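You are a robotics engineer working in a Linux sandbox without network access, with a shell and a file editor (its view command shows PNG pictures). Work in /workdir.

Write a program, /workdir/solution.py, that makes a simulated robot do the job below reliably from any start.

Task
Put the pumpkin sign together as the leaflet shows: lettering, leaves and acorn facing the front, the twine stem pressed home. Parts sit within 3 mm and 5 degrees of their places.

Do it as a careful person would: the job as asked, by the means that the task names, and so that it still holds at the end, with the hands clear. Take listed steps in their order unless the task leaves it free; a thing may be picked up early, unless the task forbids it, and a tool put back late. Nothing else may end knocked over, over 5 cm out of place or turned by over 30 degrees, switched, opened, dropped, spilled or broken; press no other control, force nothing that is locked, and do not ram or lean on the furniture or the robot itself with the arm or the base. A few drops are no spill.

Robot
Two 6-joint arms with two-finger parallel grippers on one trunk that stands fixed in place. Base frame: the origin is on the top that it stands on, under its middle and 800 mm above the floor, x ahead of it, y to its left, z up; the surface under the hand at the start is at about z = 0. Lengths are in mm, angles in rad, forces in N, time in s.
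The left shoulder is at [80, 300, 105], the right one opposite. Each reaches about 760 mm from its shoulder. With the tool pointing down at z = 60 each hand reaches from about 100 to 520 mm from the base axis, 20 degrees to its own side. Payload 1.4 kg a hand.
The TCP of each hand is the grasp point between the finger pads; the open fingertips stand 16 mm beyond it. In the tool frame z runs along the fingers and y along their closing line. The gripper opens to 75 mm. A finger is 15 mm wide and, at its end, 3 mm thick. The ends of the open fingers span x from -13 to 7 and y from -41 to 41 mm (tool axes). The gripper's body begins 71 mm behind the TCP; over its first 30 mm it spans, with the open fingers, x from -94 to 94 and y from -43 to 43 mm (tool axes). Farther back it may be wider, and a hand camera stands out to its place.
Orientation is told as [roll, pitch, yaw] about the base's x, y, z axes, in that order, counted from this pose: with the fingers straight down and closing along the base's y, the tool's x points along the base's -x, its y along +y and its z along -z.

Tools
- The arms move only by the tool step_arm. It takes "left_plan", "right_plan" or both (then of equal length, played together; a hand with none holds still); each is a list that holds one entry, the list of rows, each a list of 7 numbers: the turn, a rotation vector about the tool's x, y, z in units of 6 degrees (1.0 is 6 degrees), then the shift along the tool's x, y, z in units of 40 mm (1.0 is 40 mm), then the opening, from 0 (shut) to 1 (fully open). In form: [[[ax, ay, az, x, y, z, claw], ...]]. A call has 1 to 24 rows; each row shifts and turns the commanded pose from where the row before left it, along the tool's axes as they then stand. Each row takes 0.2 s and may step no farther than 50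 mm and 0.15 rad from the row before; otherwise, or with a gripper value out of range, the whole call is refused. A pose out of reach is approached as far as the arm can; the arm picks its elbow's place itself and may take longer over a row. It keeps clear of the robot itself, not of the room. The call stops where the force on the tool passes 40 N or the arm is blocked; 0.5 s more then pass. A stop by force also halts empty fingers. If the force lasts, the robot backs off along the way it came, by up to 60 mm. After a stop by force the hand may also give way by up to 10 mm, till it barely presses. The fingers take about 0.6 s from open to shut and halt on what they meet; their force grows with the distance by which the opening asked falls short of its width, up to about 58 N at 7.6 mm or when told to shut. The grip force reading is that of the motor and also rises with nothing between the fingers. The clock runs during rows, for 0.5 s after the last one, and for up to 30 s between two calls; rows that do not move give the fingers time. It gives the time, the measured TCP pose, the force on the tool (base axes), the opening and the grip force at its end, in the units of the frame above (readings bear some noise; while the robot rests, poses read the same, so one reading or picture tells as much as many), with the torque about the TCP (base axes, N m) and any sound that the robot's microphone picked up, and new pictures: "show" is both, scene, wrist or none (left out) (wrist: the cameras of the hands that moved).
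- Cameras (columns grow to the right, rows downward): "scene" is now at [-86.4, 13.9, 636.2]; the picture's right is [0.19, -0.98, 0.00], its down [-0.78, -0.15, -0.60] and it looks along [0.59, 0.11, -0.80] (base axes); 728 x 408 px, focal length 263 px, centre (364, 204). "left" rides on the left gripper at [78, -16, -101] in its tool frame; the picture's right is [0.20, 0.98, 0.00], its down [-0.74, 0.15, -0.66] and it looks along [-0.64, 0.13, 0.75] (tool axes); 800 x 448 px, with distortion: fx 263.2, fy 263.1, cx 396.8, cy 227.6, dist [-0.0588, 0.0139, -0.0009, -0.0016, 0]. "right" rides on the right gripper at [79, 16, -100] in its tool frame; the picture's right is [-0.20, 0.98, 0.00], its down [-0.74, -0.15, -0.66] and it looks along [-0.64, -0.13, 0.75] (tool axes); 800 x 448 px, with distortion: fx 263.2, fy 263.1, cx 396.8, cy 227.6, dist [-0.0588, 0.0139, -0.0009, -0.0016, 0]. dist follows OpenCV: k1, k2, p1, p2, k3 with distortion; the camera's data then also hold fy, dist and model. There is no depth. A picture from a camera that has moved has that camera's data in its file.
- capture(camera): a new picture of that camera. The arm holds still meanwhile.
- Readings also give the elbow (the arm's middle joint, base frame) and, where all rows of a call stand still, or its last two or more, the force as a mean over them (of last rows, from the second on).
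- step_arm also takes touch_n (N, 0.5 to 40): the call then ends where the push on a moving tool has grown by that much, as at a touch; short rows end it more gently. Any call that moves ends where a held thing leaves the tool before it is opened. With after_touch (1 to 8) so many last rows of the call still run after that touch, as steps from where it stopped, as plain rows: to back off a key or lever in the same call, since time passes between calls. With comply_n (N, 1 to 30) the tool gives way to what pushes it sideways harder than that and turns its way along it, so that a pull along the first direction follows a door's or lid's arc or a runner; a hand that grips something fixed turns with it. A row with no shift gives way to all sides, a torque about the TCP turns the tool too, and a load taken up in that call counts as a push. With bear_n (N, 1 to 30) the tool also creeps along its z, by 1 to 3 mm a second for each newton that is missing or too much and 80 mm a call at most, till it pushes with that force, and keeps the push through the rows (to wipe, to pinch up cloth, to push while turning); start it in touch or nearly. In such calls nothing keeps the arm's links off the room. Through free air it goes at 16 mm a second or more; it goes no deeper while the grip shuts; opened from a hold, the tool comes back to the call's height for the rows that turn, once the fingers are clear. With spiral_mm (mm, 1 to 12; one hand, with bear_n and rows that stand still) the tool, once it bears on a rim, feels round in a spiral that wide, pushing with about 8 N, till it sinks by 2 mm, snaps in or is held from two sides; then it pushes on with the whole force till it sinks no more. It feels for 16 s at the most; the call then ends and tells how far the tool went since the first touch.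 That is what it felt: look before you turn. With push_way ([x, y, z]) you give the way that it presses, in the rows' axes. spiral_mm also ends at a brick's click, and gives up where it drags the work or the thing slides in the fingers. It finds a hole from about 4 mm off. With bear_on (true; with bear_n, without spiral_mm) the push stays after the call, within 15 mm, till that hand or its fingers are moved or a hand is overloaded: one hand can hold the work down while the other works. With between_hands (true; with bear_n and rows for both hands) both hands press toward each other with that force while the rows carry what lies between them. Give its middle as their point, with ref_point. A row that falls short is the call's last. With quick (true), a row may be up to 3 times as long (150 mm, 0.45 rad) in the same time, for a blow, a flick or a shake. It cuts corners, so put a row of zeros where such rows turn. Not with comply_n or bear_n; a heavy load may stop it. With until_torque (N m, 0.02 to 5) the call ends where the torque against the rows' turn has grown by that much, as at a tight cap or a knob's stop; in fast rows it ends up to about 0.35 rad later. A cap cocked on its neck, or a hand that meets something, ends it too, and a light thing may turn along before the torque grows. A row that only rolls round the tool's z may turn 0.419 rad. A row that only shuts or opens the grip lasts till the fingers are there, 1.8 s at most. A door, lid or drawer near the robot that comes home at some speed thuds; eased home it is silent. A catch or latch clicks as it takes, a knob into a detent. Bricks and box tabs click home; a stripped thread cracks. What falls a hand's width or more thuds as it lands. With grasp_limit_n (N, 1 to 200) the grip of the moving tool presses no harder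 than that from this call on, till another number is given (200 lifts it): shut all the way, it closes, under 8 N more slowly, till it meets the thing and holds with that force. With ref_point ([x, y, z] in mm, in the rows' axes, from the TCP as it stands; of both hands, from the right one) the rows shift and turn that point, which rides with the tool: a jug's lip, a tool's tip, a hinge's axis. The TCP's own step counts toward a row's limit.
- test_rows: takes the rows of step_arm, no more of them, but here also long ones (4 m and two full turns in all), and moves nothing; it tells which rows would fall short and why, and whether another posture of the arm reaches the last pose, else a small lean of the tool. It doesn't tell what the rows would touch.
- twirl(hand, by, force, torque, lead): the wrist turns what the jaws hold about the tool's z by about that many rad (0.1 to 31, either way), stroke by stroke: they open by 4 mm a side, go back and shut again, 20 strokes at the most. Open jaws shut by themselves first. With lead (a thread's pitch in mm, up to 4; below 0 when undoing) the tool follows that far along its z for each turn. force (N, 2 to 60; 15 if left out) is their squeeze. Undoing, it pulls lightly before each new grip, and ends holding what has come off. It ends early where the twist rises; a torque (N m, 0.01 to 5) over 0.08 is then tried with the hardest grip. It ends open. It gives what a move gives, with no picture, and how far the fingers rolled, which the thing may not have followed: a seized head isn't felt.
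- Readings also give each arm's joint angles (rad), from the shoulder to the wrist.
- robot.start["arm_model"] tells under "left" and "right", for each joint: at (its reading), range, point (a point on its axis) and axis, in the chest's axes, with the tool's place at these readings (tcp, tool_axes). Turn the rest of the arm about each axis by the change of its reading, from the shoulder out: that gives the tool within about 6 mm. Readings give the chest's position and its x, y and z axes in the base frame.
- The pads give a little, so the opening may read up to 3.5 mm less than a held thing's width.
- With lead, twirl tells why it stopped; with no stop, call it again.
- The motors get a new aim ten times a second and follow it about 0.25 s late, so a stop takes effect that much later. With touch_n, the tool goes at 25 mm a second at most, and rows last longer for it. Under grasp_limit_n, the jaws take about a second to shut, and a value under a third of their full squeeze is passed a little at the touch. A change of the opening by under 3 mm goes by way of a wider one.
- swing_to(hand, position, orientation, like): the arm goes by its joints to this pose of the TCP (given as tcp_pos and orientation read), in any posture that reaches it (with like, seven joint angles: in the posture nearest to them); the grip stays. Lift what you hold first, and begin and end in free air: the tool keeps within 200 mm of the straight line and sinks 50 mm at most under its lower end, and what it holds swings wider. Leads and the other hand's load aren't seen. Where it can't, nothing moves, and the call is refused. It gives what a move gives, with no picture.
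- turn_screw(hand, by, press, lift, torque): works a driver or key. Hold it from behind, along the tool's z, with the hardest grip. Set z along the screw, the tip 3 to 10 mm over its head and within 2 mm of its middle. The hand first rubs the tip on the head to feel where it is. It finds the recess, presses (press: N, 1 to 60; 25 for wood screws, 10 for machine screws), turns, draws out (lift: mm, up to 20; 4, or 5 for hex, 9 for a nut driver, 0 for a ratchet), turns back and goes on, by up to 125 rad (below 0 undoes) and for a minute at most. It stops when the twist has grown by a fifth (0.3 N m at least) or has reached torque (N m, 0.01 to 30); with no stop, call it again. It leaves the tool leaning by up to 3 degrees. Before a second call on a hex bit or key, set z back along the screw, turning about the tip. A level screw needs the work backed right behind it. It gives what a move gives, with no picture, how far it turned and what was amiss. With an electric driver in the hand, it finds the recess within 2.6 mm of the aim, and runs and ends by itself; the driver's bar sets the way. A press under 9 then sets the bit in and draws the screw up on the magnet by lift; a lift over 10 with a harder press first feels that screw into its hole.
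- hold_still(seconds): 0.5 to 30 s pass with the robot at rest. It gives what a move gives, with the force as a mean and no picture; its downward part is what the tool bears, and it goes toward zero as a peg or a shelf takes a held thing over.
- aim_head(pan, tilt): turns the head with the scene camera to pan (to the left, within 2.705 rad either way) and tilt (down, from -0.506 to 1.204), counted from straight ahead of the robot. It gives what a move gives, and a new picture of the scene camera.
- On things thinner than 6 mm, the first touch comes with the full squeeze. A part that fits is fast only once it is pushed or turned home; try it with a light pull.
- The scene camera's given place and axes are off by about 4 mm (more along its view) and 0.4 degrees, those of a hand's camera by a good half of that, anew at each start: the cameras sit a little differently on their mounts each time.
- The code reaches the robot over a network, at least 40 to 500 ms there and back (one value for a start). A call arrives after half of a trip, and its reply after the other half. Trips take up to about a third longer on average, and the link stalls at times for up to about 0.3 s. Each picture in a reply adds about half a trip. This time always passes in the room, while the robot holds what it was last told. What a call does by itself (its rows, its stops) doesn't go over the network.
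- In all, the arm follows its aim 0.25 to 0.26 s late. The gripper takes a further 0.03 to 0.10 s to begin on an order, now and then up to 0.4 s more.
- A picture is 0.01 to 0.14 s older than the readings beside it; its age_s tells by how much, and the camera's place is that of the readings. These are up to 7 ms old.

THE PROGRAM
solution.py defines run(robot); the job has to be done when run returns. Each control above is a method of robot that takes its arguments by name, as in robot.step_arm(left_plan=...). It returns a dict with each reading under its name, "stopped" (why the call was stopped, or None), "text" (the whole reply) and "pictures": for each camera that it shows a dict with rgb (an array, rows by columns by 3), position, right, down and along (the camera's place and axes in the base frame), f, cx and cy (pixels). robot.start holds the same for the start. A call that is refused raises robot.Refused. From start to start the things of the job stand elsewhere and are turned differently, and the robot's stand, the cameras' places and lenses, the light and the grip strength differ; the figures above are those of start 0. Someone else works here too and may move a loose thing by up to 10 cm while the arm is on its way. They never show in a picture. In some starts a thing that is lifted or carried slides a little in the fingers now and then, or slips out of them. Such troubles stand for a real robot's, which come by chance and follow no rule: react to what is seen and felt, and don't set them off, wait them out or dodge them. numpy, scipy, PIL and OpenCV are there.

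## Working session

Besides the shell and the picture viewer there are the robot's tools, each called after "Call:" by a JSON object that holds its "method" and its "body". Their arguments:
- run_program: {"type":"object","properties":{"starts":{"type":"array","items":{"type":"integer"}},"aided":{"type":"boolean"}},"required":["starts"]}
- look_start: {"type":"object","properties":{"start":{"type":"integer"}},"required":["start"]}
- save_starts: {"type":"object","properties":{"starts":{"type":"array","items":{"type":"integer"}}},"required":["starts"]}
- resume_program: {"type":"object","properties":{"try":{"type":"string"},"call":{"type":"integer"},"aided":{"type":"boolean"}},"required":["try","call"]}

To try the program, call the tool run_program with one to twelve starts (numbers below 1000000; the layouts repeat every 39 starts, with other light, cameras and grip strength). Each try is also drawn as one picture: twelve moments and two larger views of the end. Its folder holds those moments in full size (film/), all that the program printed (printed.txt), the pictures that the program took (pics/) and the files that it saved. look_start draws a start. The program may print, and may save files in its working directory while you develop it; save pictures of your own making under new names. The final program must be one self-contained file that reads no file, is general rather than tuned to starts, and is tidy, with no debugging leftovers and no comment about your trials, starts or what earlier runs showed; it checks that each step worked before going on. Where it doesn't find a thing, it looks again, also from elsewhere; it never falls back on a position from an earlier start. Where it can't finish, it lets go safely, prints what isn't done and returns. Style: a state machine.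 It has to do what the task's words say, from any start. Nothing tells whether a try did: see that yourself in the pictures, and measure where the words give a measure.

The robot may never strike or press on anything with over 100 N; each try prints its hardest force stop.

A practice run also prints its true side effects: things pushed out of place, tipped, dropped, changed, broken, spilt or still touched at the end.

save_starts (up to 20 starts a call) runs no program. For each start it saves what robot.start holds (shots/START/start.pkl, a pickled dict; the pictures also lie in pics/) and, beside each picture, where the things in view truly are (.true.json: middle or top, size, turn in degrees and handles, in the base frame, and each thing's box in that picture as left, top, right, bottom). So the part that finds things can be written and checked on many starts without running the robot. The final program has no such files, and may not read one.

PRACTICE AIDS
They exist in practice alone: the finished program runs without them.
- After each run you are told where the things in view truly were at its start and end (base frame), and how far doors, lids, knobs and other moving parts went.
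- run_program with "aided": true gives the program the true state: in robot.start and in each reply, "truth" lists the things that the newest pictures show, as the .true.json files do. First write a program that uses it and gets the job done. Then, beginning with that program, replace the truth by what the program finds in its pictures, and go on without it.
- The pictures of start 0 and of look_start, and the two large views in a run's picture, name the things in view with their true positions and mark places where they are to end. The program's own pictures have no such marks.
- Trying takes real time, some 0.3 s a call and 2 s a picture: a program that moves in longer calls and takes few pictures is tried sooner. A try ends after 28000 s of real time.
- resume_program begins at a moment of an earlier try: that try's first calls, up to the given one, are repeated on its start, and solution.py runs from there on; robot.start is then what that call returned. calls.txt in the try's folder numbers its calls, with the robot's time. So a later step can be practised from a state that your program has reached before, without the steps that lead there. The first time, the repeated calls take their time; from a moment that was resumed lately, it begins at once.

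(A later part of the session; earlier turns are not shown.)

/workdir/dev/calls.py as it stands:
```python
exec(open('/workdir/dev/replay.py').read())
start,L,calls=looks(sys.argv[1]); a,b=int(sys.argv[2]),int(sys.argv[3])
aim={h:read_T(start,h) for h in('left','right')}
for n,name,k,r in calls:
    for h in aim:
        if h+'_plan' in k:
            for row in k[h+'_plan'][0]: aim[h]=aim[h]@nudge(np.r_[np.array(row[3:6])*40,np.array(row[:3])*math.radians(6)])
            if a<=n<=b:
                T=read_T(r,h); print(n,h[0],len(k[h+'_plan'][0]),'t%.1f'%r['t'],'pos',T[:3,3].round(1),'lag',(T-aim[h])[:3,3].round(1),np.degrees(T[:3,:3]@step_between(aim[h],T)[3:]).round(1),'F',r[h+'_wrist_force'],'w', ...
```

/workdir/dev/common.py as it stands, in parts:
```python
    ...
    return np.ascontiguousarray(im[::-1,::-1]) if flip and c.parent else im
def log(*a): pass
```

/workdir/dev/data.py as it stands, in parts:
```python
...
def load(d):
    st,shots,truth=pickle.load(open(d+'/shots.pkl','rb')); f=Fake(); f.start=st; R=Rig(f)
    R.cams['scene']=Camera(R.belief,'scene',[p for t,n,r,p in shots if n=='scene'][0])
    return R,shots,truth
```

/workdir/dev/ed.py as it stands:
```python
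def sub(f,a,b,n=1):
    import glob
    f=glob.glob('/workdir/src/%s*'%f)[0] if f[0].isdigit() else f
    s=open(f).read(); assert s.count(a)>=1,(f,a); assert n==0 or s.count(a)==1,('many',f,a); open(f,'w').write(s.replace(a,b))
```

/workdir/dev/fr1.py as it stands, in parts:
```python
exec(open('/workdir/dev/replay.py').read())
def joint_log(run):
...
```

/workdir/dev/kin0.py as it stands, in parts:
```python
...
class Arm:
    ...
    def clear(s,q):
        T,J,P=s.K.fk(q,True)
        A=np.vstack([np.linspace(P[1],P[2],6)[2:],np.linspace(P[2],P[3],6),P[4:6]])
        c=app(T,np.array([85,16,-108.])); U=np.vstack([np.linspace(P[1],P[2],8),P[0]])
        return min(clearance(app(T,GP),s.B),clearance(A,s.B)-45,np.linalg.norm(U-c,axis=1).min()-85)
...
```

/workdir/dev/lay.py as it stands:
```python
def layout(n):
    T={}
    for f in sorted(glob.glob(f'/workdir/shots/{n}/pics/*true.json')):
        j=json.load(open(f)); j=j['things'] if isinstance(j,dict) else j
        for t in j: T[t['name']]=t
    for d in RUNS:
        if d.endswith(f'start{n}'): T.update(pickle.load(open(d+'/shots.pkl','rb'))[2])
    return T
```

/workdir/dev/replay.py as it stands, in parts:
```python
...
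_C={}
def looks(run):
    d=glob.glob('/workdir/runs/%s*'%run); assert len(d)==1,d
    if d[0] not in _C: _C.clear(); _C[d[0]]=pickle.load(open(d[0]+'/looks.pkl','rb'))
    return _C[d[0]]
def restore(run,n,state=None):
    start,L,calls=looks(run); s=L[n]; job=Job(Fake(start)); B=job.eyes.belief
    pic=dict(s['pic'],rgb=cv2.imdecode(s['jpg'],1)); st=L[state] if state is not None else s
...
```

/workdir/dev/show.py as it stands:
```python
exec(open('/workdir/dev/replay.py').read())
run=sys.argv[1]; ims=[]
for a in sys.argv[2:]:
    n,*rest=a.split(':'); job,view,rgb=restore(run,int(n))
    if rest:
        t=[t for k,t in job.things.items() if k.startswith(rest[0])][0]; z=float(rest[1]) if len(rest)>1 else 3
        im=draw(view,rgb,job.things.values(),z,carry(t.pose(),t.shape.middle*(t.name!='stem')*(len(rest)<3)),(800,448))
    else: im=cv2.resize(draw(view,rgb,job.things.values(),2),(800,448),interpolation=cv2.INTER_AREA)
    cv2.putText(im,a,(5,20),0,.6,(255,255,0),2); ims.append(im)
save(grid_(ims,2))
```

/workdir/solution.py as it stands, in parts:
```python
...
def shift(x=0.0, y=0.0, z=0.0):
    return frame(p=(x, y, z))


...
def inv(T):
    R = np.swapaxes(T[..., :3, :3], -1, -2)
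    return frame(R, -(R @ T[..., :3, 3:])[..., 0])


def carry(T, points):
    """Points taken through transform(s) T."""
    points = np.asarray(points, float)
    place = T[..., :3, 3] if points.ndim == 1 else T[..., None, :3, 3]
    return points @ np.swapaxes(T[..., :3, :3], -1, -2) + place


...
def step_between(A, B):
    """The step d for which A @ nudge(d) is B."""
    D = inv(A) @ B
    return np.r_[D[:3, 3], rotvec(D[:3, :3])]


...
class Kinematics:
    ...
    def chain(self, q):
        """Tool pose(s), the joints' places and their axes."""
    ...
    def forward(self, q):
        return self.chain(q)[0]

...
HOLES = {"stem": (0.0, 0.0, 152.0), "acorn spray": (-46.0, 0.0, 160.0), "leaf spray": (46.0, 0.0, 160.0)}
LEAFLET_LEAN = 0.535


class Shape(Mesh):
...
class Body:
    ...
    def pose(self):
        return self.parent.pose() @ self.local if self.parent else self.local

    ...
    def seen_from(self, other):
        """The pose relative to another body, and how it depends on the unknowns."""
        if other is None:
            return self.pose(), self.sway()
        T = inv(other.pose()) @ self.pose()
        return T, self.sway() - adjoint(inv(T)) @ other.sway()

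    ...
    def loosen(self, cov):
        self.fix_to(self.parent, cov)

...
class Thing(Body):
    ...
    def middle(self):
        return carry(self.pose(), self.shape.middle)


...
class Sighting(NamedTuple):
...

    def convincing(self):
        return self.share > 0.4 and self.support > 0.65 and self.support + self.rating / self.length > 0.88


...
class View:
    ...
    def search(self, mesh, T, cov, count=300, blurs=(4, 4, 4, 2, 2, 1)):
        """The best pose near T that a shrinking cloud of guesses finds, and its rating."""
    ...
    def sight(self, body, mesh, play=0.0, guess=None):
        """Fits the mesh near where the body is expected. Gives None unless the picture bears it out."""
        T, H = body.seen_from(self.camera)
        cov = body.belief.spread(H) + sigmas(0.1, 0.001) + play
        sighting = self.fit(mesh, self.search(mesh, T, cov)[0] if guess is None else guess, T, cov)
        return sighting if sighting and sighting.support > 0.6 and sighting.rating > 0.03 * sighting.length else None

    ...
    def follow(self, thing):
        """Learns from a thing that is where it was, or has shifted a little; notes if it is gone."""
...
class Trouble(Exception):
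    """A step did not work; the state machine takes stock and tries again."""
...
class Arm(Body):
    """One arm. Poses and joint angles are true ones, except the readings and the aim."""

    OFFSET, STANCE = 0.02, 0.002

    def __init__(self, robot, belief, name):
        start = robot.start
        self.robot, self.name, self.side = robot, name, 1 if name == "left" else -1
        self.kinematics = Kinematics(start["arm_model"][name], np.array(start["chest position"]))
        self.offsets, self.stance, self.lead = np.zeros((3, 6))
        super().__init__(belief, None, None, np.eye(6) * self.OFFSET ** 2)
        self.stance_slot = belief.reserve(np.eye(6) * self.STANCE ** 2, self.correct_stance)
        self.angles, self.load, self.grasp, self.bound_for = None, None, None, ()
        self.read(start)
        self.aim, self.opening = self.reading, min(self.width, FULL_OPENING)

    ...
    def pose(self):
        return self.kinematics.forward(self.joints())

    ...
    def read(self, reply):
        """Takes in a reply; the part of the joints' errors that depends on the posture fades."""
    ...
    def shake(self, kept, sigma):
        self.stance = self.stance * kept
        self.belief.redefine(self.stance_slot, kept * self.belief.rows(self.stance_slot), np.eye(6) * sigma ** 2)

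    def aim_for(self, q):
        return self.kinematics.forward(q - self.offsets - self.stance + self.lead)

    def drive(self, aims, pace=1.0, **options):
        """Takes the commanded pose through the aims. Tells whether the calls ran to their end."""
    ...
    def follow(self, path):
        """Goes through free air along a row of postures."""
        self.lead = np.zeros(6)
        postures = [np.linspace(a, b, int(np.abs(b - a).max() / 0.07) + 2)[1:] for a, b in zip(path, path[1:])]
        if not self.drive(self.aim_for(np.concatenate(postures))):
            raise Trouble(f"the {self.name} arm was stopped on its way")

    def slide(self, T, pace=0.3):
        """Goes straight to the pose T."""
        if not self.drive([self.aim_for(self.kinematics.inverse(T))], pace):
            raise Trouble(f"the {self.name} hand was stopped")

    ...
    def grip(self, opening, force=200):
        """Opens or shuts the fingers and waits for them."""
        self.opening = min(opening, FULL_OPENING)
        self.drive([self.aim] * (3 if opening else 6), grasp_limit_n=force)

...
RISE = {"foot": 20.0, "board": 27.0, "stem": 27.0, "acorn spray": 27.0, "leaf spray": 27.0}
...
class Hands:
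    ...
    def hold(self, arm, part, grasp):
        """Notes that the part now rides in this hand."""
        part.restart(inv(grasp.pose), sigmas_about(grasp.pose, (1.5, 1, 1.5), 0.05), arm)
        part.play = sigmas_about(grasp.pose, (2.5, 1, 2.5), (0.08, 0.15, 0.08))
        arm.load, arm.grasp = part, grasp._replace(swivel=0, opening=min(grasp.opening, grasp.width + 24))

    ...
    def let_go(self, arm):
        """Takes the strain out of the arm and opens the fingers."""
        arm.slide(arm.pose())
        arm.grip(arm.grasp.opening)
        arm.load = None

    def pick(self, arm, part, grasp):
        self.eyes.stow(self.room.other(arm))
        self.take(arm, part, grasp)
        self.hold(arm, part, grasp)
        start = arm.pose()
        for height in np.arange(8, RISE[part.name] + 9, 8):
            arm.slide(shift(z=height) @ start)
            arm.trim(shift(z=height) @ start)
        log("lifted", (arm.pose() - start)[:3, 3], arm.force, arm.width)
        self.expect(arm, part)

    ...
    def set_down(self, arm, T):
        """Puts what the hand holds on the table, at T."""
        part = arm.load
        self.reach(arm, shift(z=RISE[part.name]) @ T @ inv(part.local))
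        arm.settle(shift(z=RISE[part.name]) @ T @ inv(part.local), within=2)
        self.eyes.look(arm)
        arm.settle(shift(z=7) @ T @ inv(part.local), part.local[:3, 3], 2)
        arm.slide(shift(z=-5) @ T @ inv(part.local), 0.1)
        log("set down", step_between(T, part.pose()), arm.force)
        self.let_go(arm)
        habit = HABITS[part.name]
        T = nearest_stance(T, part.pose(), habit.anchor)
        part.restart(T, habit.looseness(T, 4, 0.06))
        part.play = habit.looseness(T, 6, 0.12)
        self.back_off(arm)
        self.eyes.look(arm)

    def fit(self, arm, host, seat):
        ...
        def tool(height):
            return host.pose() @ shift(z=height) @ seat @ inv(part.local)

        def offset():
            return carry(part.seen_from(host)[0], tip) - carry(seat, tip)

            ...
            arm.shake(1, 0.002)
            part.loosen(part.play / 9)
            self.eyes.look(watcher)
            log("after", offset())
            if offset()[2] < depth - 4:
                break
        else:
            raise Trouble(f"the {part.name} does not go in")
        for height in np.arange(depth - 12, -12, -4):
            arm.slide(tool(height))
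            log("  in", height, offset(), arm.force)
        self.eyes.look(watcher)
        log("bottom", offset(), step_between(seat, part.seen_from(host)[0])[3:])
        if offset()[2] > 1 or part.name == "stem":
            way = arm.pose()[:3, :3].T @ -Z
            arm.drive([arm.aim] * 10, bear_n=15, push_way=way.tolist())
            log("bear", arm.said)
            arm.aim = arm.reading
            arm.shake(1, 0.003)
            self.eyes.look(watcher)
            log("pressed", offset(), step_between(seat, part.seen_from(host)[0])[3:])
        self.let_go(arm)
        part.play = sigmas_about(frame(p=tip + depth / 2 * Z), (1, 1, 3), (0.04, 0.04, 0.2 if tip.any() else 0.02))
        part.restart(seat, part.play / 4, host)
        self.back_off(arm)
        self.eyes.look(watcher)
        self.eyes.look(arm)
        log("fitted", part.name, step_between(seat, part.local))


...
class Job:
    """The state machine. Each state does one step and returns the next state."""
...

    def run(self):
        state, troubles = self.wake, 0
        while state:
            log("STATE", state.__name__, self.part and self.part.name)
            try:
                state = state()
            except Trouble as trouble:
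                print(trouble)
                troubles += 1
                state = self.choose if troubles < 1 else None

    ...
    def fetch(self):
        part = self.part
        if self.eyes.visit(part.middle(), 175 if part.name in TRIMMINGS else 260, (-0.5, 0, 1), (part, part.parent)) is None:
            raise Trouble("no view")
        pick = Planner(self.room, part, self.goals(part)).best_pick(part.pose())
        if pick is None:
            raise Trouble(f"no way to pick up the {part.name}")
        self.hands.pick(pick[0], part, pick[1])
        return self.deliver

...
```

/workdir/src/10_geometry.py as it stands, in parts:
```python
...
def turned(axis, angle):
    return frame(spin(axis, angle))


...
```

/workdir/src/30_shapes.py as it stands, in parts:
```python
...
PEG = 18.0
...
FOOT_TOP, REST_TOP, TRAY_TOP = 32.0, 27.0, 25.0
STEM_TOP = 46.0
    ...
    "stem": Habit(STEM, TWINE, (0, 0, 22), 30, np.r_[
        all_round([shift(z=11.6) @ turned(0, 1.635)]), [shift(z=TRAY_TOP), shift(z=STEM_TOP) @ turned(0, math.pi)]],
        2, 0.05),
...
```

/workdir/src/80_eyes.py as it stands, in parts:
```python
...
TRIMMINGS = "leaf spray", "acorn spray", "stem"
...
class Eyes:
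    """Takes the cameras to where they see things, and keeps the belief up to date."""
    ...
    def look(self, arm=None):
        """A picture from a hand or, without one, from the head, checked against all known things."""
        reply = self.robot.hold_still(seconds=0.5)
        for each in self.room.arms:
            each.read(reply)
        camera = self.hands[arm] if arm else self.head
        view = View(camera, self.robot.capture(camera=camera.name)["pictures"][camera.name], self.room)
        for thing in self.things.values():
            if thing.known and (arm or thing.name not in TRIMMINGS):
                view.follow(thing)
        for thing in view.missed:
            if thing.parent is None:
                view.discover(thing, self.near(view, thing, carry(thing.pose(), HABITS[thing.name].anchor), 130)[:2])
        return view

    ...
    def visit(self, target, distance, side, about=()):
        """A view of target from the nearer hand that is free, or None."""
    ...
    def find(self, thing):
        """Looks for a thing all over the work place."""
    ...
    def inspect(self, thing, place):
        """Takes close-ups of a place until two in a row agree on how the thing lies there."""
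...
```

```bash
cd /workdir; cat > dev/tail.py <<'EOF'


# ================= dev only
import pickle, time, traceback, io, base64, zlib, sys
np.set_printoptions(suppress=True,linewidth=190,precision=2)
T0=time.time(); CLOCK=[0,0]; LOGF=[]; SPENT={}
def log(*a):
    if not LOGF: LOGF.append(open('log.txt','w'))
    print('%4d %3d'%tuple(CLOCK),*[round(float(x),2) if isinstance(x,(float,np.floating)) else x for x in a],file=LOGF[0],flush=True)
class Log:
    def __init__(s,r): s.r=r; s.start=r.start; s.Refused=r.Refused; s.pic=None; s.calls=[]
    def __getattr__(s,n):
        f=getattr(s.r,n)
        def g(**k):
            t0=time.time(); CLOCK[0]+=1; r=f(**k); SPENT[n]=SPENT.get(n,0)+time.time()-t0; CLOCK[1]=r.get('t',CLOCK[1]); s.last=r
            if n=='capture': s.pic=r['pictures'][k['camera']]
            else: s.calls.append((CLOCK[0],n,k,{a:b for a,b in r.items() if a not in('pictures','truth')}))
            if r.get('stopped') or 'sound' in r or 'out of reach' in r.get('text',''): log('!!',r.get('stopped'),r.get('sound'),'out of reach' in r.get('text',''))
            return r
        return g
_look=Eyes.look; LOOKS=[]
def look(self,arm=None,*args,**kw):
    before={t:t.seen_from(arm)[0] for t in self.things.values() if t.known}
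    v=_look(self,arm,*args,**kw); n=len(LOOKS)
    state=dict(cov=self.belief.cov.astype('f4'),cam=v.camera.name,wood=v.camera.wood,camlocal=v.camera.local,things={k:(t.known,t.parent and t.parent.name,t.local,t.play) for k,t in self.things.items()},arms=[(a.angles,a.offsets,a.stance,a.width) for a in self.room.arms],pic={k:x for k,x in self.robot.pic.items() if k!='rgb'},jpg=cv2.imencode('.png',self.robot.pic['rgb'])[1],call=CLOCK[0])
    LOOKS.append(state)
    log('   look',n,v.camera.name,' '.join('%s:%.2f/%.2f/%.1f'%(t.name[:5].strip(),s.support,s.rating/s.length,np.linalg.norm(carry(before[t],t.shape.middle)-carry(t.seen_from(arm)[0],t.shape.middle))) for t,s in v.seen.items() if t in before),'MISSED '+','.join(t.name for t in v.missed) if v.missed else '')
    return v
Eyes.look=look
class Keeper(pickle.Pickler):
    def persistent_id(s,o):
        if isinstance(o,Log): return 'robot'
        if isinstance(o,type) and globals().get(o.__name__) is o: return o.__name__
        if isinstance(o,Mesh): return next(k for k,v in globals().items() if v is o)
def checkpoint(job,state):
    log('STATE',state.__name__,job.part and job.part.name)
    f=io.BytesIO(); Keeper(f).dump((job,state.__name__,list(CLOCK))); open('ck%d_%s.bin'%(CLOCK[0],state.__name__),'wb').write(zlib.compress(f.getvalue()))
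def run(robot):
    robot=Log(robot); first=()
    if 'RESUME' in globals():
        u=pickle.Unpickler(io.BytesIO(zlib.decompress(base64.b64decode(RESUME)))); u.persistent_load=lambda k:robot if k=='robot' else globals()[k]
        job,name,CLOCK[:]=u.load(); first=(getattr(job,name),); robot.start=None
    else: job=Job(robot)
    try: job.run(*first)
    except Exception: traceback.print_exc(file=sys.stdout); log(traceback.format_exc())
    finally:
        pickle.dump((robot.start,LOOKS,robot.calls),open('looks.pkl','wb')); print('real %.0f cpu %.0f'%(time.time()-T0,time.process_time()),{k:round(v) for k,v in SPENT.items()})
EOF
cat > dev/build.sh <<'EOF'
cd /workdir; cat src/*.py dev/tail.py > solution.py
if [ -n "$1" ]; then f=$(ls runs/$1*/ck$2_*.bin | head -1); echo $f; echo "RESUME='$(base64 -w0 $f)'" >> solution.py; fi
python -c "import solution"
EOF
python - <<'EOF'
exec(open('dev/ed.py').read())
sub('dev/replay.py',"""    if d[0] not in _C: _C.clear(); _C[d[0]]=pickle.load(open(d[0]+'/looks.pkl','rb'))""","""    if d[0] not in _C:
        _C.clear(); s,L,c=pickle.load(open(d[0]+'/looks.pkl','rb'))
        if s is None: s=pickle.load(open(sorted(glob.glob('/workdir/runs/*_start%s/looks.pkl'%re.search(r'start(\\d+)',d[0])[1]),key=lambda f:(pickle.load(open(f,'rb'))[0] is None,f))[0],'rb'))[0]
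        _C[d[0]]=s,L,c""")
sub('dev/replay.py',"def log(*a)","import re\ndef log(*a)")
sub('90','''    def run(self):
        state, troubles = self.wake, 0
        while state:
            log("STATE", state.__name__, self.part and self.part.name)''','''    def run(self, first=None):
        state, troubles = first or self.wake, 0
        while state:
            checkpoint(self, state)''')
sub('90','''                print(trouble)
''','''                print(trouble)
                log("TROUBLE", trouble)
''')
# feed-forward of forces
sub('60','''    OFFSET, STANCE = 0.02, 0.002
''','''    OFFSET, STANCE = 0.02, 0.002
    STIFFNESS = np.array([80, 80, 80, 10, 10, 10]) * 1000.0
''')
sub('60','''        self.read(start)
''','''        self.effort = np.zeros(3), 0.0
        self.read(start)
''')
sub('60','''        return self.kinematics.forward(q - self.offsets - self.stance + self.lead)
''','''        """The command for posture(s) q; the soft joints are led so as to exert the effort."""
        T, places, axes = self.kinematics.chain(q)
        point, lift = self.effort
        torques = np.cross(axes, carry(T, point)[..., None, :] - places)[..., 2] * lift
        return self.kinematics.forward(q - self.offsets - self.stance + self.lead + torques / self.STIFFNESS)

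    def exert(self, point, lift):
        """From now on a point of the tool pulls upwards with that force, or pushes if it is negative."""
        self.shake(1, 0.0004 * abs(lift - self.effort[1]))
        self.effort = point, lift
''')
sub('50','''        return sighting if sighting and sighting.support > 0.6 and sighting.rating > 0.03 * sighting.length else None''',
'''        return sighting if sighting and sighting.plausible() else None''')
sub('50','''    def convincing(self):''','''    def plausible(self):
        return self.support > 0.6 and self.support + self.rating / self.length > 0.68

    def convincing(self):''')
sub('80','''            if thing.known and (arm or thing.name not in TRIMMINGS):
                view.follow(thing)
        for thing in view.missed:
            if thing.parent is None:''','''            near = np.linalg.norm(thing.middle() - camera.pose()[:3, 3]) < 260
            if thing.known and (near or thing.name not in TRIMMINGS):
                view.follow(thing)
        for thing in view.missed:
            if thing.parent is None and thing.name not in TRIMMINGS:''')
sub('30','''LEAFLET_LEAN = 0.535
''','''LEAFLET_LEAN = 0.535
WEIGHTS = {"foot": 9.5, "board": 2.5, "stem": 0.2, "acorn spray": 0.1, "leaf spray": 0.1}
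''')
sub('85','''        arm.load, arm.grasp = part,''','''        arm.exert(carry(part.local, part.shape.middle), WEIGHTS[part.name])
        arm.load, arm.grasp = part,''')
sub('85','''        arm.slide(arm.pose())
        arm.grip(arm.grasp.opening)''','''        arm.exert(np.zeros(3), 0)
        arm.lead = np.zeros(6)
        arm.slide(arm.pose())
        arm.grip(arm.grasp.opening)''')
sub('85','''        for height in np.arange(8, RISE[part.name] + 9, 8):''','''        for height in np.arange(0, RISE[part.name] + 9, 8):''')
sub('85','''        arm.slide(shift(z=-5) @ T @ inv(part.local), 0.1)
''','''        arm.slide(shift(z=-3) @ T @ inv(part.local), 0.1)
        arm.exert(arm.effort[0], -1.0)
        arm.slide(shift(z=-3) @ T @ inv(part.local), 0.1)
''')
sub('85','''        for height in np.arange(depth - 12, -12, -4):
            arm.slide(tool(height))
            log("  in", height, offset(), arm.force)
        self.eyes.look(watcher)
        log("bottom", offset(), step_between(seat, part.seen_from(host)[0])[3:])
        if offset()[2] > 1 or part.name == "stem":
            way = arm.pose()[:3, :3].T @ -Z
            arm.drive([arm.aim] * 10, bear_n=15, push_way=way.tolist())
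            log("bear", arm.said)
            arm.aim = arm.reading
            arm.shake(1, 0.003)
            self.eyes.look(watcher)
            log("pressed", offset(), step_between(seat, part.seen_from(host)[0])[3:])
''','''        for height in np.arange(depth - 12, -5, -4):
            arm.slide(tool(height))
            log("  in", height, offset(), arm.force)
        self.eyes.look(watcher)
        log("bottom", offset(), step_between(seat, part.seen_from(host)[0])[3:])
        for force in (4, 8, 12, 16, 22) if part.name == "stem" else (4, 7):
            arm.exert(carry(part.local, tip), -force)
            arm.slide(tool(0))
            log("  push", force, offset(), arm.force)
            part.loosen(part.play / 9)
            self.eyes.look(watcher)
            log("pressed", offset(), step_between(seat, part.seen_from(host)[0])[3:])
            if offset()[2] < 0.7 and force > 4:
                break
''')
sub('90','''        if self.eyes.visit(part.middle(), 175 if part.name in TRIMMINGS else 260, (-0.5, 0, 1), (part, part.parent)) is None:
            raise Trouble("no view")
''','''        if not part.known:
            self.eyes.find(part)
        view = self.eyes.visit(part.middle(), 175 if part.name in TRIMMINGS else 260, (-0.5, 0, 1), (part, part.parent))
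        if view is None or part not in view.seen:
            if part.name in TRIMMINGS and not self.eyes.inspect(part, part.middle()):
                self.eyes.find(part)
''')
EOF
grep -n "def find" -A 22 src/80_eyes.py | head -5; python - <<'EOF'
import json,glob
exec(open('/workdir/dev/common.py').read()); exec(open('/workdir/dev/harness.py').read()); exec(open('/workdir/dev/data.py').read()); exec(open('/workdir/dev/lay.py').read())
for n in range(39):
    T=layout(n); s='%2d'%n
    for k in('slotted sign foot','sign rest','sign trimmings board','acorn spray','twine stem'):
        t=T.get(k); s+=' | %s'%('%4d %4d %3d y%4d t%2d'%(*t['centre'],t['yaw'],t.get('tilt',0)) if t else '-'*23)
    print(s)
EOF
```

```text
83:    def find(self, thing):
84-        """Looks for a thing all over the work place."""
85-        thing.known, tried = False, []
86-        for view in self.overviews():
87-            if thing.name not in TRIMMINGS:
 0 |  329  -88  16 y  90 t 0 |  287  145  14 y -72 t 0 |  293 -328  13 y-108 t 0 |  206 -184  13 y  64 t99 |  358 -292  39 y -18 t 0
 1 |  261 -110  16 y-165 t 0 |  352  117  14 y-118 t 0 |  313 -358  13 y -80 t 0 |  459 -180  11 y  61 t66 |  352 -295  39 y  10 t 0
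 2 |  356  -35  16 y-179 t 0 |  362  156  14 y-103 t 0 |  305 -264  13 y -92 t 0 |  325 -112  11 y 157 t66 |  443 -198  10 y  88 t94
 3 |  286  -89  16 y-102 t 0 |  318  147  14 y-126 t 0 |  335 -315  13 y-104 t 0 |  481 -320  13 y -58 t99 |  425 -202  10 y 164 t94
 4 |  378   12  16 y  66 t 0 |  374  244  14 y -97 t 0 |  354 -251  13 y -80 t 0 |  154 -121  16 y -72 t73 |  394 -188  39 y  10 t 0
 5 |  349  -81  16 y 171 t 0 |  326  174  14 y-105 t 0 |  337 -320  13 y-101 t 0 |  307 -171  11 y 173 t66 |  429 -199  11 y 169 t94
 6 |  212 -158  16 y-117 t 0 |  282   69  14 y -96 t 0 |  293 -381  13 y -82 t 0 |  368 -228  11 y  61 t66 |  391 -248  10 y -42 t94
 7 |  387 -182  16 y -60 t 0 |  339   61  14 y -91 t 0 |  352 -383  13 y -92 t 0 |  293 -549  16 y  71 t73 |  404 -330  39 y  -2 t 0
 8 |  206  -10  16 y 177 t 0 |  322  209  14 y-116 t 0 |  336 -205  13 y -66 t 0 |  314 -357  16 y   1 t73 |  450  -79  10 y -77 t94
 9 |  264 -189  16 y 112 t 0 |  251   67  14 y -87 t 0 |  280 -398  13 y -89 t 0 |  372 -509  16 y  99 t73 |  350 -255  11 y-174 t94
10 |  219  136  16 y -67 t 0 |  337  366  14 y -84 t 0 |  332  -82  13 y -76 t 0 |  355  106  16 y -27 t73 |  367  -17  39 y  14 t 0
11 |  289  -39  16 y-174 t 0 |  301  207  14 y-121 t 0 |  350 -303  13 y -84 t 0 |  261 -108  14 y 179 t63 |  394 -242  39 y   6 t 0
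12 |  313   22  16 y-177 t 0 |  339  213  14 y-117 t 0 |  334 -188  13 y -92 t 0 |  401 -312  11 y -56 t66 |  386 -136  39 y  -2 t 0
13 |  177  -65  16 y-178 t 0 |  267  162  14 y -60 t 0 |  293 -339  13 y -94 t 0 |  285 -185  13 y -16 t99 |  376 -209  10 y  10 t94
14 |  233  -86  16 y  14 t 0 |  326  108  14 y -92 t 0 |  356 -319  13 y -96 t 0 |  231 -166  11 y 163 t66 |  412 -270  39 y  -6 t 0
15 |  235    8  16 y 178 t 0 |  317  234  14 y-103 t 0 |  334 -258  13 y -94 t 0 |  238 -121  16 y  34 t73 |  497 -205  10 y -95 t94
16 |  368 -162  16 y  95 t 0 |  331   87  14 y -95 t 0 |  350 -455  13 y -86 t 0 |  203 -480  16 y  10 t73 |  396 -396  39 y   4 t 0
17 |  283 -152  16 y-158 t 0 | ----------------------- | ----------------------- |  194 -430  16 y -20 t73 |  397 -396  39 y  -3 t 0
18 |  278   -9  16 y 172 t 0 |  367  233  14 y-110 t 0 |  353 -222  13 y -94 t 0 |  497 -333  13 y-125 t99 |  406 -171  39 y  -4 t 0
19 |  212  188  16 y 124 t 0 |  286  437  14 y -92 t 0 |  290  -55  13 y -90 t 0 |  113  -41  16 y -55 t73 |  340    0  39 y   0 t 0
20 |  253  217  16 y 123 t 0 |  300  482  14 y -75 t 0 |  303  -11  13 y -80 t 0 |  595 -120  16 y  21 t73 |  343   52  39 y  10 t 0
21 |  267  204  16 y-135 t 0 |  307  465  14 y -86 t 0 | ----------------------- |  188   19  16 y-115 t73 |  421  126  11 y -13 t94
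22 |  247  222  16 y-143 t 0 |  312  459  14 y -83 t 0 | ----------------------- |  200    5  11 y-168 t66 |  475    7  10 y -92 t94
23 |  210 -189  16 y  -4 t 0 | ----------------------- |  282 -437  13 y -89 t 0 |  341 -272  16 y-129 t73 |  331 -381  39 y   1 t 0
24 |  182  -91  16 y-159 t 0 | ----------------------- |  302 -375  13 y -82 t 0 |  235 -221  16 y -81 t73 |  325 -229  11 y 178 t94
25 |  309 -160  16 y  -7 t 0 | ----------------------- | ----------------------- |  545 -426  16 y  21 t73 |  464 -331  10 y-102 t94
26 |  203  -32  16 y -11 t 0 |  343  258  14 y-106 t 0 |  307 -229  13 y -93 t 0 |  408  -48  11 y-171 t66 |  418  -99  11 y -34 t94
27 |  295  223  16 y 159 t 0 |  302  438  14 y -78 t 0 |  339  -10  13 y -88 t 0 |  211    6  16 y -18 t73 |  430   79  39 y  74 t 1
28 |  288 -224  16 y 157 t 0 | ----------------------- |  298 -401  13 y -87 t 0 |  304 -542  16 y   7 t73 |  346 -344  39 y   3 t 0
29 |  233  141  16 y 147 t 0 |  324  376  14 y -71 t 0 |  315  -92  13 y -60 t 0 |  429 -195  11 y  39 t66 |  359   78  11 y-121 t94
30 |  279   99  16 y-154 t 0 |  339  353  14 y -78 t 0 |  315 -105  13 y -77 t 0 |  166  -20  13 y  84 t99 |  434   31  11 y  95 t94
31 |  371   39  16 y -29 t 0 |  366  267  14 y -87 t 0 |  356 -170  13 y -98 t 0 |  216 -173  16 y  27 t73 |  413 -122  39 y  -8 t 0
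32 |  210   12  16 y  94 t 0 |  338  204  14 y -86 t 0 |  311 -243  13 y -63 t 0 |  547 -382  16 y  43 t73 |  412 -139  10 y -67 t94
33 |  167 -101  16 y -27 t 0 |  285  128  14 y -83 t 0 |  302 -330  13 y -79 t 0 |  409 -394  31 y-149 t37 |  341 -266  39 y  11 t 0
34 |  230  -92  16 y 135 t 0 |  339  152  14 y-112 t 0 |  324 -296  13 y -88 t 0 |  533 -378  16 y 170 t73 |  429 -153  11 y  -2 t94
35 |  320   50  16 y 150 t 0 |  378  274  14 y -90 t 0 |  317 -162  13 y-101 t 0 |  400 -352  16 y   8 t73 |  436 -112  32 y -94 t 0
36 |  338  255  16 y -27 t 0 |  308  477  14 y -97 t 0 | ----------------------- |  496  -96  16 y -20 t73 |  341  104  39 y  14 t 0
37 |  239  218  16 y  22 t 0 |  307  446  14 y-101 t 0 | ----------------------- |  157  -62  16 y -91 t73 |  385  138  10 y 178 t94
38 |  242  216  16 y  74 t 0 |  308  460  14 y -64 t 0 | ----------------------- |  179 -112  16 y-113 t73 |  390   50  39 y   0 t 0
```

```bash
cd /workdir; python - <<'EOF'
exec(open('dev/ed.py').read())
sub('30','''[shift(z=TRAY_TOP), shift(z=STEM_TOP) @ turned(0, math.pi)]],''','''[shift(z=TRAY_TOP), shift(z=PEG), shift(z=STEM_TOP) @ turned(0, math.pi)]],''')
EOF
sh dev/build.sh
```

```text
(no output)
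```

Call:
{"method": "run_program", "body": {"starts": [0,12,26]}}

```text
start 0: the program ran to its end; ended at 283 s after 136 calls; force stops 0; side effects: sg board is still touched; picture: runs/015_start0/film.png
truly, at the start (base frame, mm): slotted sign foot middle [329.0, -88.0, 16.0], turned 90.0 degrees; pumpkin-shaped sign board middle [287.0, 144.0, 87.0], turned -72.0 degrees; acorn spray middle [206.0, -184.0, 13.0], turned 64.0 degrees; leaf spray middle [236.0, -309.0, 51.0], turned -108.0 degrees; twine stem middle [358.0, -292.0, 39.0], turned -18.0 degrees; mini pumpkin middle [280.0, 395.0, 36.0], turned -5.0 degrees; sign trimmings board middle [293.0, -328.0, 13.0], turned -108.0 degrees; mini pumpkin middle [217.0, 380.0, 36.0], turned 118.0 degrees; mini pumpkin middle [427.0, 380.0, 36.0], turned -47.0 degrees; tall foam gourd middle [270.0, 467.0, 75.0], turned -76.0 degrees; sign rest middle [287.0, 145.0, 14.0], turned -72.0 degrees; wooden crate middle [250.0, 460.0, 55.0], turned 0.0 degrees; mini pumpkin middle [490.0, 395.0, 36.0], turned 141.0 degrees; wooden crate middle [460.0, 460.0, 55.0], turned 0.0 degrees; fabric maple leaf middle [352.0, -502.0, 0.0], its own corners [[369.0, -542.0, 0.0], [373.0, -464.0, 0.0], [329.0, -458.0, 0.0], [324.0, -543.0, 0.0]], 100% lying open; sign leaflet middle [538.0, -82.0, 133.0], turned -90.0 degrees
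truly, at the end (base frame, mm): slotted sign foot middle [183.0, 1.0, 16.0], turned 90.0 degrees; pumpkin-shaped sign board middle [179.0, 5.0, 133.0], turned -90.0 degrees; acorn spray middle [206.0, -184.0, 13.0], turned 64.0 degrees; leaf spray middle [236.0, -309.0, 51.0], turned -108.0 degrees; twine stem middle [358.0, -292.0, 39.0], turned -18.0 degrees; sign rest middle [287.0, 145.0, 14.0], turned -72.0 degrees; middle bench drawer middle [107.0, -90.0, -131.0], slid to 0.0 (shut 0.0, open 360.0); sign trimmings board middle [293.0, -328.0, 13.0], turned -108.0 degrees; fabric maple leaf middle [215.0, -513.0, 0.0], its own corners [[256.0, -499.0, 0.0], [178.0, -489.0, 0.0], [169.0, -533.0, 0.0], [254.0, -544.0, 0.0]], 100% lying open; sign leaflet middle [538.0, -82.0, 133.0], turned -90.0 degrees; fabric maple leaf middle [352.0, -502.0, 0.0], its own corners [[369.0, -542.0, 0.0], [373.0, -464.0, 0.0], [329.0, -458.0, 0.0], [324.0, -543.0, 0.0]], 100% lying open; fabric maple leaf middle [282.0, -601.0, 0.0], its own corners [[284.0, -645.0, 0.0], [316.0, -572.0, 0.0], [276.0, -551.0, 0.0], [242.0, -630.0, 0.0]], 100% lying open; mini pumpkin middle [217.0, 380.0, 36.0], turned 118.0 degrees; mini pumpkin middle [280.0, 395.0, 36.0], turned -5.0 degrees; fabric maple leaf middle [467.0, -535.0, 0.0], its own corners [[488.0, -574.0, 0.0], [485.0, -495.0, 0.0], [440.0, -494.0, 0.0], [443.0, -579.0, 0.0]], 100% lying open; fabric maple leaf middle [397.0, -637.0, 0.0], its own corners [[402.0, -681.0, 0.0], [429.0, -607.0, 0.0], [388.0, -588.0, 0.0], [358.0, -668.0, 0.0]], 100% lying open
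truly, parts that move: lantern door turns from 0 (shut) to 120 (open) degrees: 0 at the start, 0 to 0 on the way, 0 at the end; middle bench drawer slides from 0 (shut) to 360 (open) mm: 0 at the start, 0 to 0 on the way, 0 at the end
the board is not where it should be
real 407 cpu 77 {'aim_head': 2, 'step_arm': 231, 'hold_still': 47, 'capture': 49}

start 12: the program ran to its end; ended at 481 s after 341 calls; force stops 0; side effects: sg ivory is still touched; picture: runs/015_start12/film.png
truly, at the start (base frame, mm): slotted sign foot middle [313.0, 22.0, 16.0], turned -177.0 degrees; pumpkin-shaped sign board middle [339.0, 213.0, 87.0], turned -117.0 degrees; acorn spray middle [401.0, -312.0, 11.0], turned -56.0 degrees; leaf spray middle [274.0, -186.0, 51.0], turned -92.0 degrees; twine stem middle [386.0, -136.0, 39.0], turned -2.0 degrees; sign rest middle [339.0, 213.0, 14.0], turned -117.0 degrees; fabric maple leaf middle [402.0, -402.0, 0.0], its own corners [[419.0, -442.0, 0.0], [423.0, -364.0, 0.0], [379.0, -358.0, 0.0], [374.0, -443.0, 0.0]], 100% lying open; sign trimmings board middle [334.0, -188.0, 13.0], turned -92.0 degrees; mini pumpkin middle [477.0, 480.0, 36.0], turned -47.0 degrees; fabric maple leaf middle [517.0, -435.0, 0.0], its own corners [[538.0, -474.0, 0.0], [535.0, -395.0, 0.0], [490.0, -394.0, 0.0], [493.0, -479.0, 0.0]], 100% lying open; fabric maple leaf middle [265.0, -413.0, 0.0], its own corners [[306.0, -399.0, 0.0], [228.0, -389.0, 0.0], [219.0, -433.0, 0.0], [304.0, -444.0, 0.0]], 100% lying open; fabric maple leaf middle [332.0, -501.0, 0.0], its own corners [[334.0, -545.0, 0.0], [366.0, -472.0, 0.0], [326.0, -451.0, 0.0], [292.0, -530.0, 0.0]], 100% lying open; mini pumpkin middle [540.0, 495.0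, 36.0], turned 141.0 degrees; large pine cone middle [625.0, -384.0, 31.0], turned 0.0 degrees; fabric maple leaf middle [447.0, -537.0, 0.0], its own corners [[452.0, -581.0, 0.0], [479.0, -507.0, 0.0], [438.0, -488.0, 0.0], [408.0, -568.0, 0.0]], 100% lying open; tall foam gourd middle [320.0, 567.0, 75.0], turned -76.0 degrees
truly, at the end (base frame, mm): slotted sign foot middle [182.0, -1.0, 16.0], turned 91.0 degrees; pumpkin-shaped sign board middle [182.0, -2.0, 92.0], turned -89.0 degrees; acorn spray middle [361.0, -39.0, 305.0], turned -43.0 degrees; leaf spray middle [274.0, -186.0, 51.0], turned -93.0 degrees; twine stem middle [182.0, -1.0, 178.0], turned -3.0 degrees; mini pumpkin middle [267.0, 480.0, 36.0], turned 118.0 degrees; sign trimmings board middle [334.0, -189.0, 13.0], turned -92.0 degrees; sign leaflet middle [583.0, 2.0, 133.0], turned -87.0 degrees; tall foam gourd middle [320.0, 567.0, 75.0], turned -76.0 degrees; mini pumpkin middle [330.0, 495.0, 36.0], turned -5.0 degrees; wooden crate middle [300.0, 560.0, 55.0], turned 0.0 degrees; sign rest middle [339.0, 213.0, 14.0], turned -117.0 degrees
truly, parts that move: middle bench drawer slides from 0 (shut) to 360 (open) mm: 0 at the start, 0 to 0 on the way, 0 at the end; lantern door turns from 0 (shut) to 120 (open) degrees: 0 at the start, 0 to 0 on the way, 0 at the end
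the acorn spray is not where it should be
real 763 cpu 53 {'aim_head': 3, 'step_arm': 443, 'hold_still': 133, 'capture': 132}

start 26: the program ran to its end; ended at 136 s after 76 calls; force stops 0; side effects: none; picture: runs/015_start26/film.png
truly, at the start (base frame, mm): slotted sign foot middle [203.0, -32.0, 16.0], turned -11.0 degrees; pumpkin-shaped sign board middle [343.0, 258.0, 87.0], turned -106.0 degrees; acorn spray middle [408.0, -48.0, 11.0], turned -171.0 degrees; leaf spray middle [247.0, -226.0, 51.0], turned -93.0 degrees; twine stem middle [418.0, -99.0, 11.0], turned -34.0 degrees; sign rest middle [343.0, 258.0, 14.0], turned -106.0 degrees; sign trimmings board middle [307.0, -229.0, 13.0], turned -93.0 degrees; fabric maple leaf middle [402.0, -402.0, 0.0], its own corners [[419.0, -442.0, 0.0], [423.0, -364.0, 0.0], [379.0, -358.0, 0.0], [374.0, -443.0, 0.0]], 100% lying open; fabric maple leaf middle [517.0, -435.0, 0.0], its own corners [[538.0, -474.0, 0.0], [535.0, -395.0, 0.0], [490.0, -394.0, 0.0], [493.0, -479.0, 0.0]], 100% lying open; fabric maple leaf middle [265.0, -413.0, 0.0], its own corners [[306.0, -399.0, 0.0], [228.0, -389.0, 0.0], [219.0, -433.0, 0.0], [304.0, -444.0, 0.0]], 100% lying open; fabric maple leaf middle [332.0, -501.0, 0.0], its own corners [[334.0, -545.0, 0.0], [366.0, -472.0, 0.0], [326.0, -451.0, 0.0], [292.0, -530.0, 0.0]], 100% lying open; mini pumpkin middle [540.0, 495.0, 36.0], turned 141.0 degrees; large pine cone middle [625.0, -384.0, 31.0], turned 0.0 degrees; fabric maple leaf middle [447.0, -537.0, 0.0], its own corners [[452.0, -581.0, 0.0], [479.0, -507.0, 0.0], [438.0, -488.0, 0.0], [408.0, -568.0, 0.0]], 100% lying open; tall foam gourd middle [320.0, 567.0, 75.0], turned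 -76.0 degrees; wooden crate middle [300.0, 560.0, 55.0], turned 0.0 degrees
truly, at the end (base frame, mm): slotted sign foot middle [202.0, -34.0, 16.0], turned -11.0 degrees; pumpkin-shaped sign board middle [343.0, 258.0, 87.0], turned -106.0 degrees; acorn spray middle [408.0, -48.0, 11.0], turned -171.0 degrees; leaf spray middle [247.0, -226.0, 51.0], turned -93.0 degrees; middle bench drawer middle [157.0, 10.0, -131.0], slid to 0.0 (shut 0.0, open 360.0); sign trimmings board middle [307.0, -229.0, 13.0], turned -93.0 degrees; sign rest middle [343.0, 258.0, 14.0], turned -106.0 degrees; fabric maple leaf middle [265.0, -413.0, 0.0], its own corners [[306.0, -399.0, 0.0], [228.0, -389.0, 0.0], [219.0, -433.0, 0.0], [304.0, -444.0, 0.0]], 100% lying open; sign leaflet middle [560.0, 39.0, 133.0], turned -92.0 degrees; fabric maple leaf middle [332.0, -501.0, 0.0], its own corners [[334.0, -545.0, 0.0], [366.0, -472.0, 0.0], [326.0, -451.0, 0.0], [292.0, -530.0, 0.0]], 100% lying open; fabric maple leaf middle [402.0, -402.0, 0.0], its own corners [[419.0, -442.0, 0.0], [423.0, -364.0, 0.0], [379.0, -358.0, 0.0], [374.0, -443.0, 0.0]], 100% lying open; fabric maple leaf middle [259.0, -608.0, 0.0], its own corners [[302.0, -609.0, 0.0], [233.0, -572.0, 0.0], [209.0, -610.0, 0.0], [285.0, -650.0, 0.0]], 100% lying open; fabric maple leaf middle [447.0, -537.0, 0.0], its own corners [[452.0, -581.0, 0.0], [479.0, -507.0, 0.0], [438.0, -488.0, 0.0], [408.0, -568.0, 0.0]], 100% lying open; fabric maple leaf middle [517.0, -435.0, 0.0], its own corners [[538.0, -474.0, 0.0], [535.0, -395.0, 0.0], [490.0, -394.0, 0.0], [493.0, -479.0, 0.0]], 100% lying open
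truly, parts that move: middle bench drawer slides from 0 (shut) to 360 (open) mm: 0 at the start, 0 to 0 on the way, 0 at the end; lantern door turns from 0 (shut) to 120 (open) degrees: 0 at the start, 0 to 0 on the way, 0 at the end
the foot is not where it should be
real 200 cpu 32 {'aim_head': 3, 'step_arm': 109, 'hold_still': 27, 'capture': 30}
```

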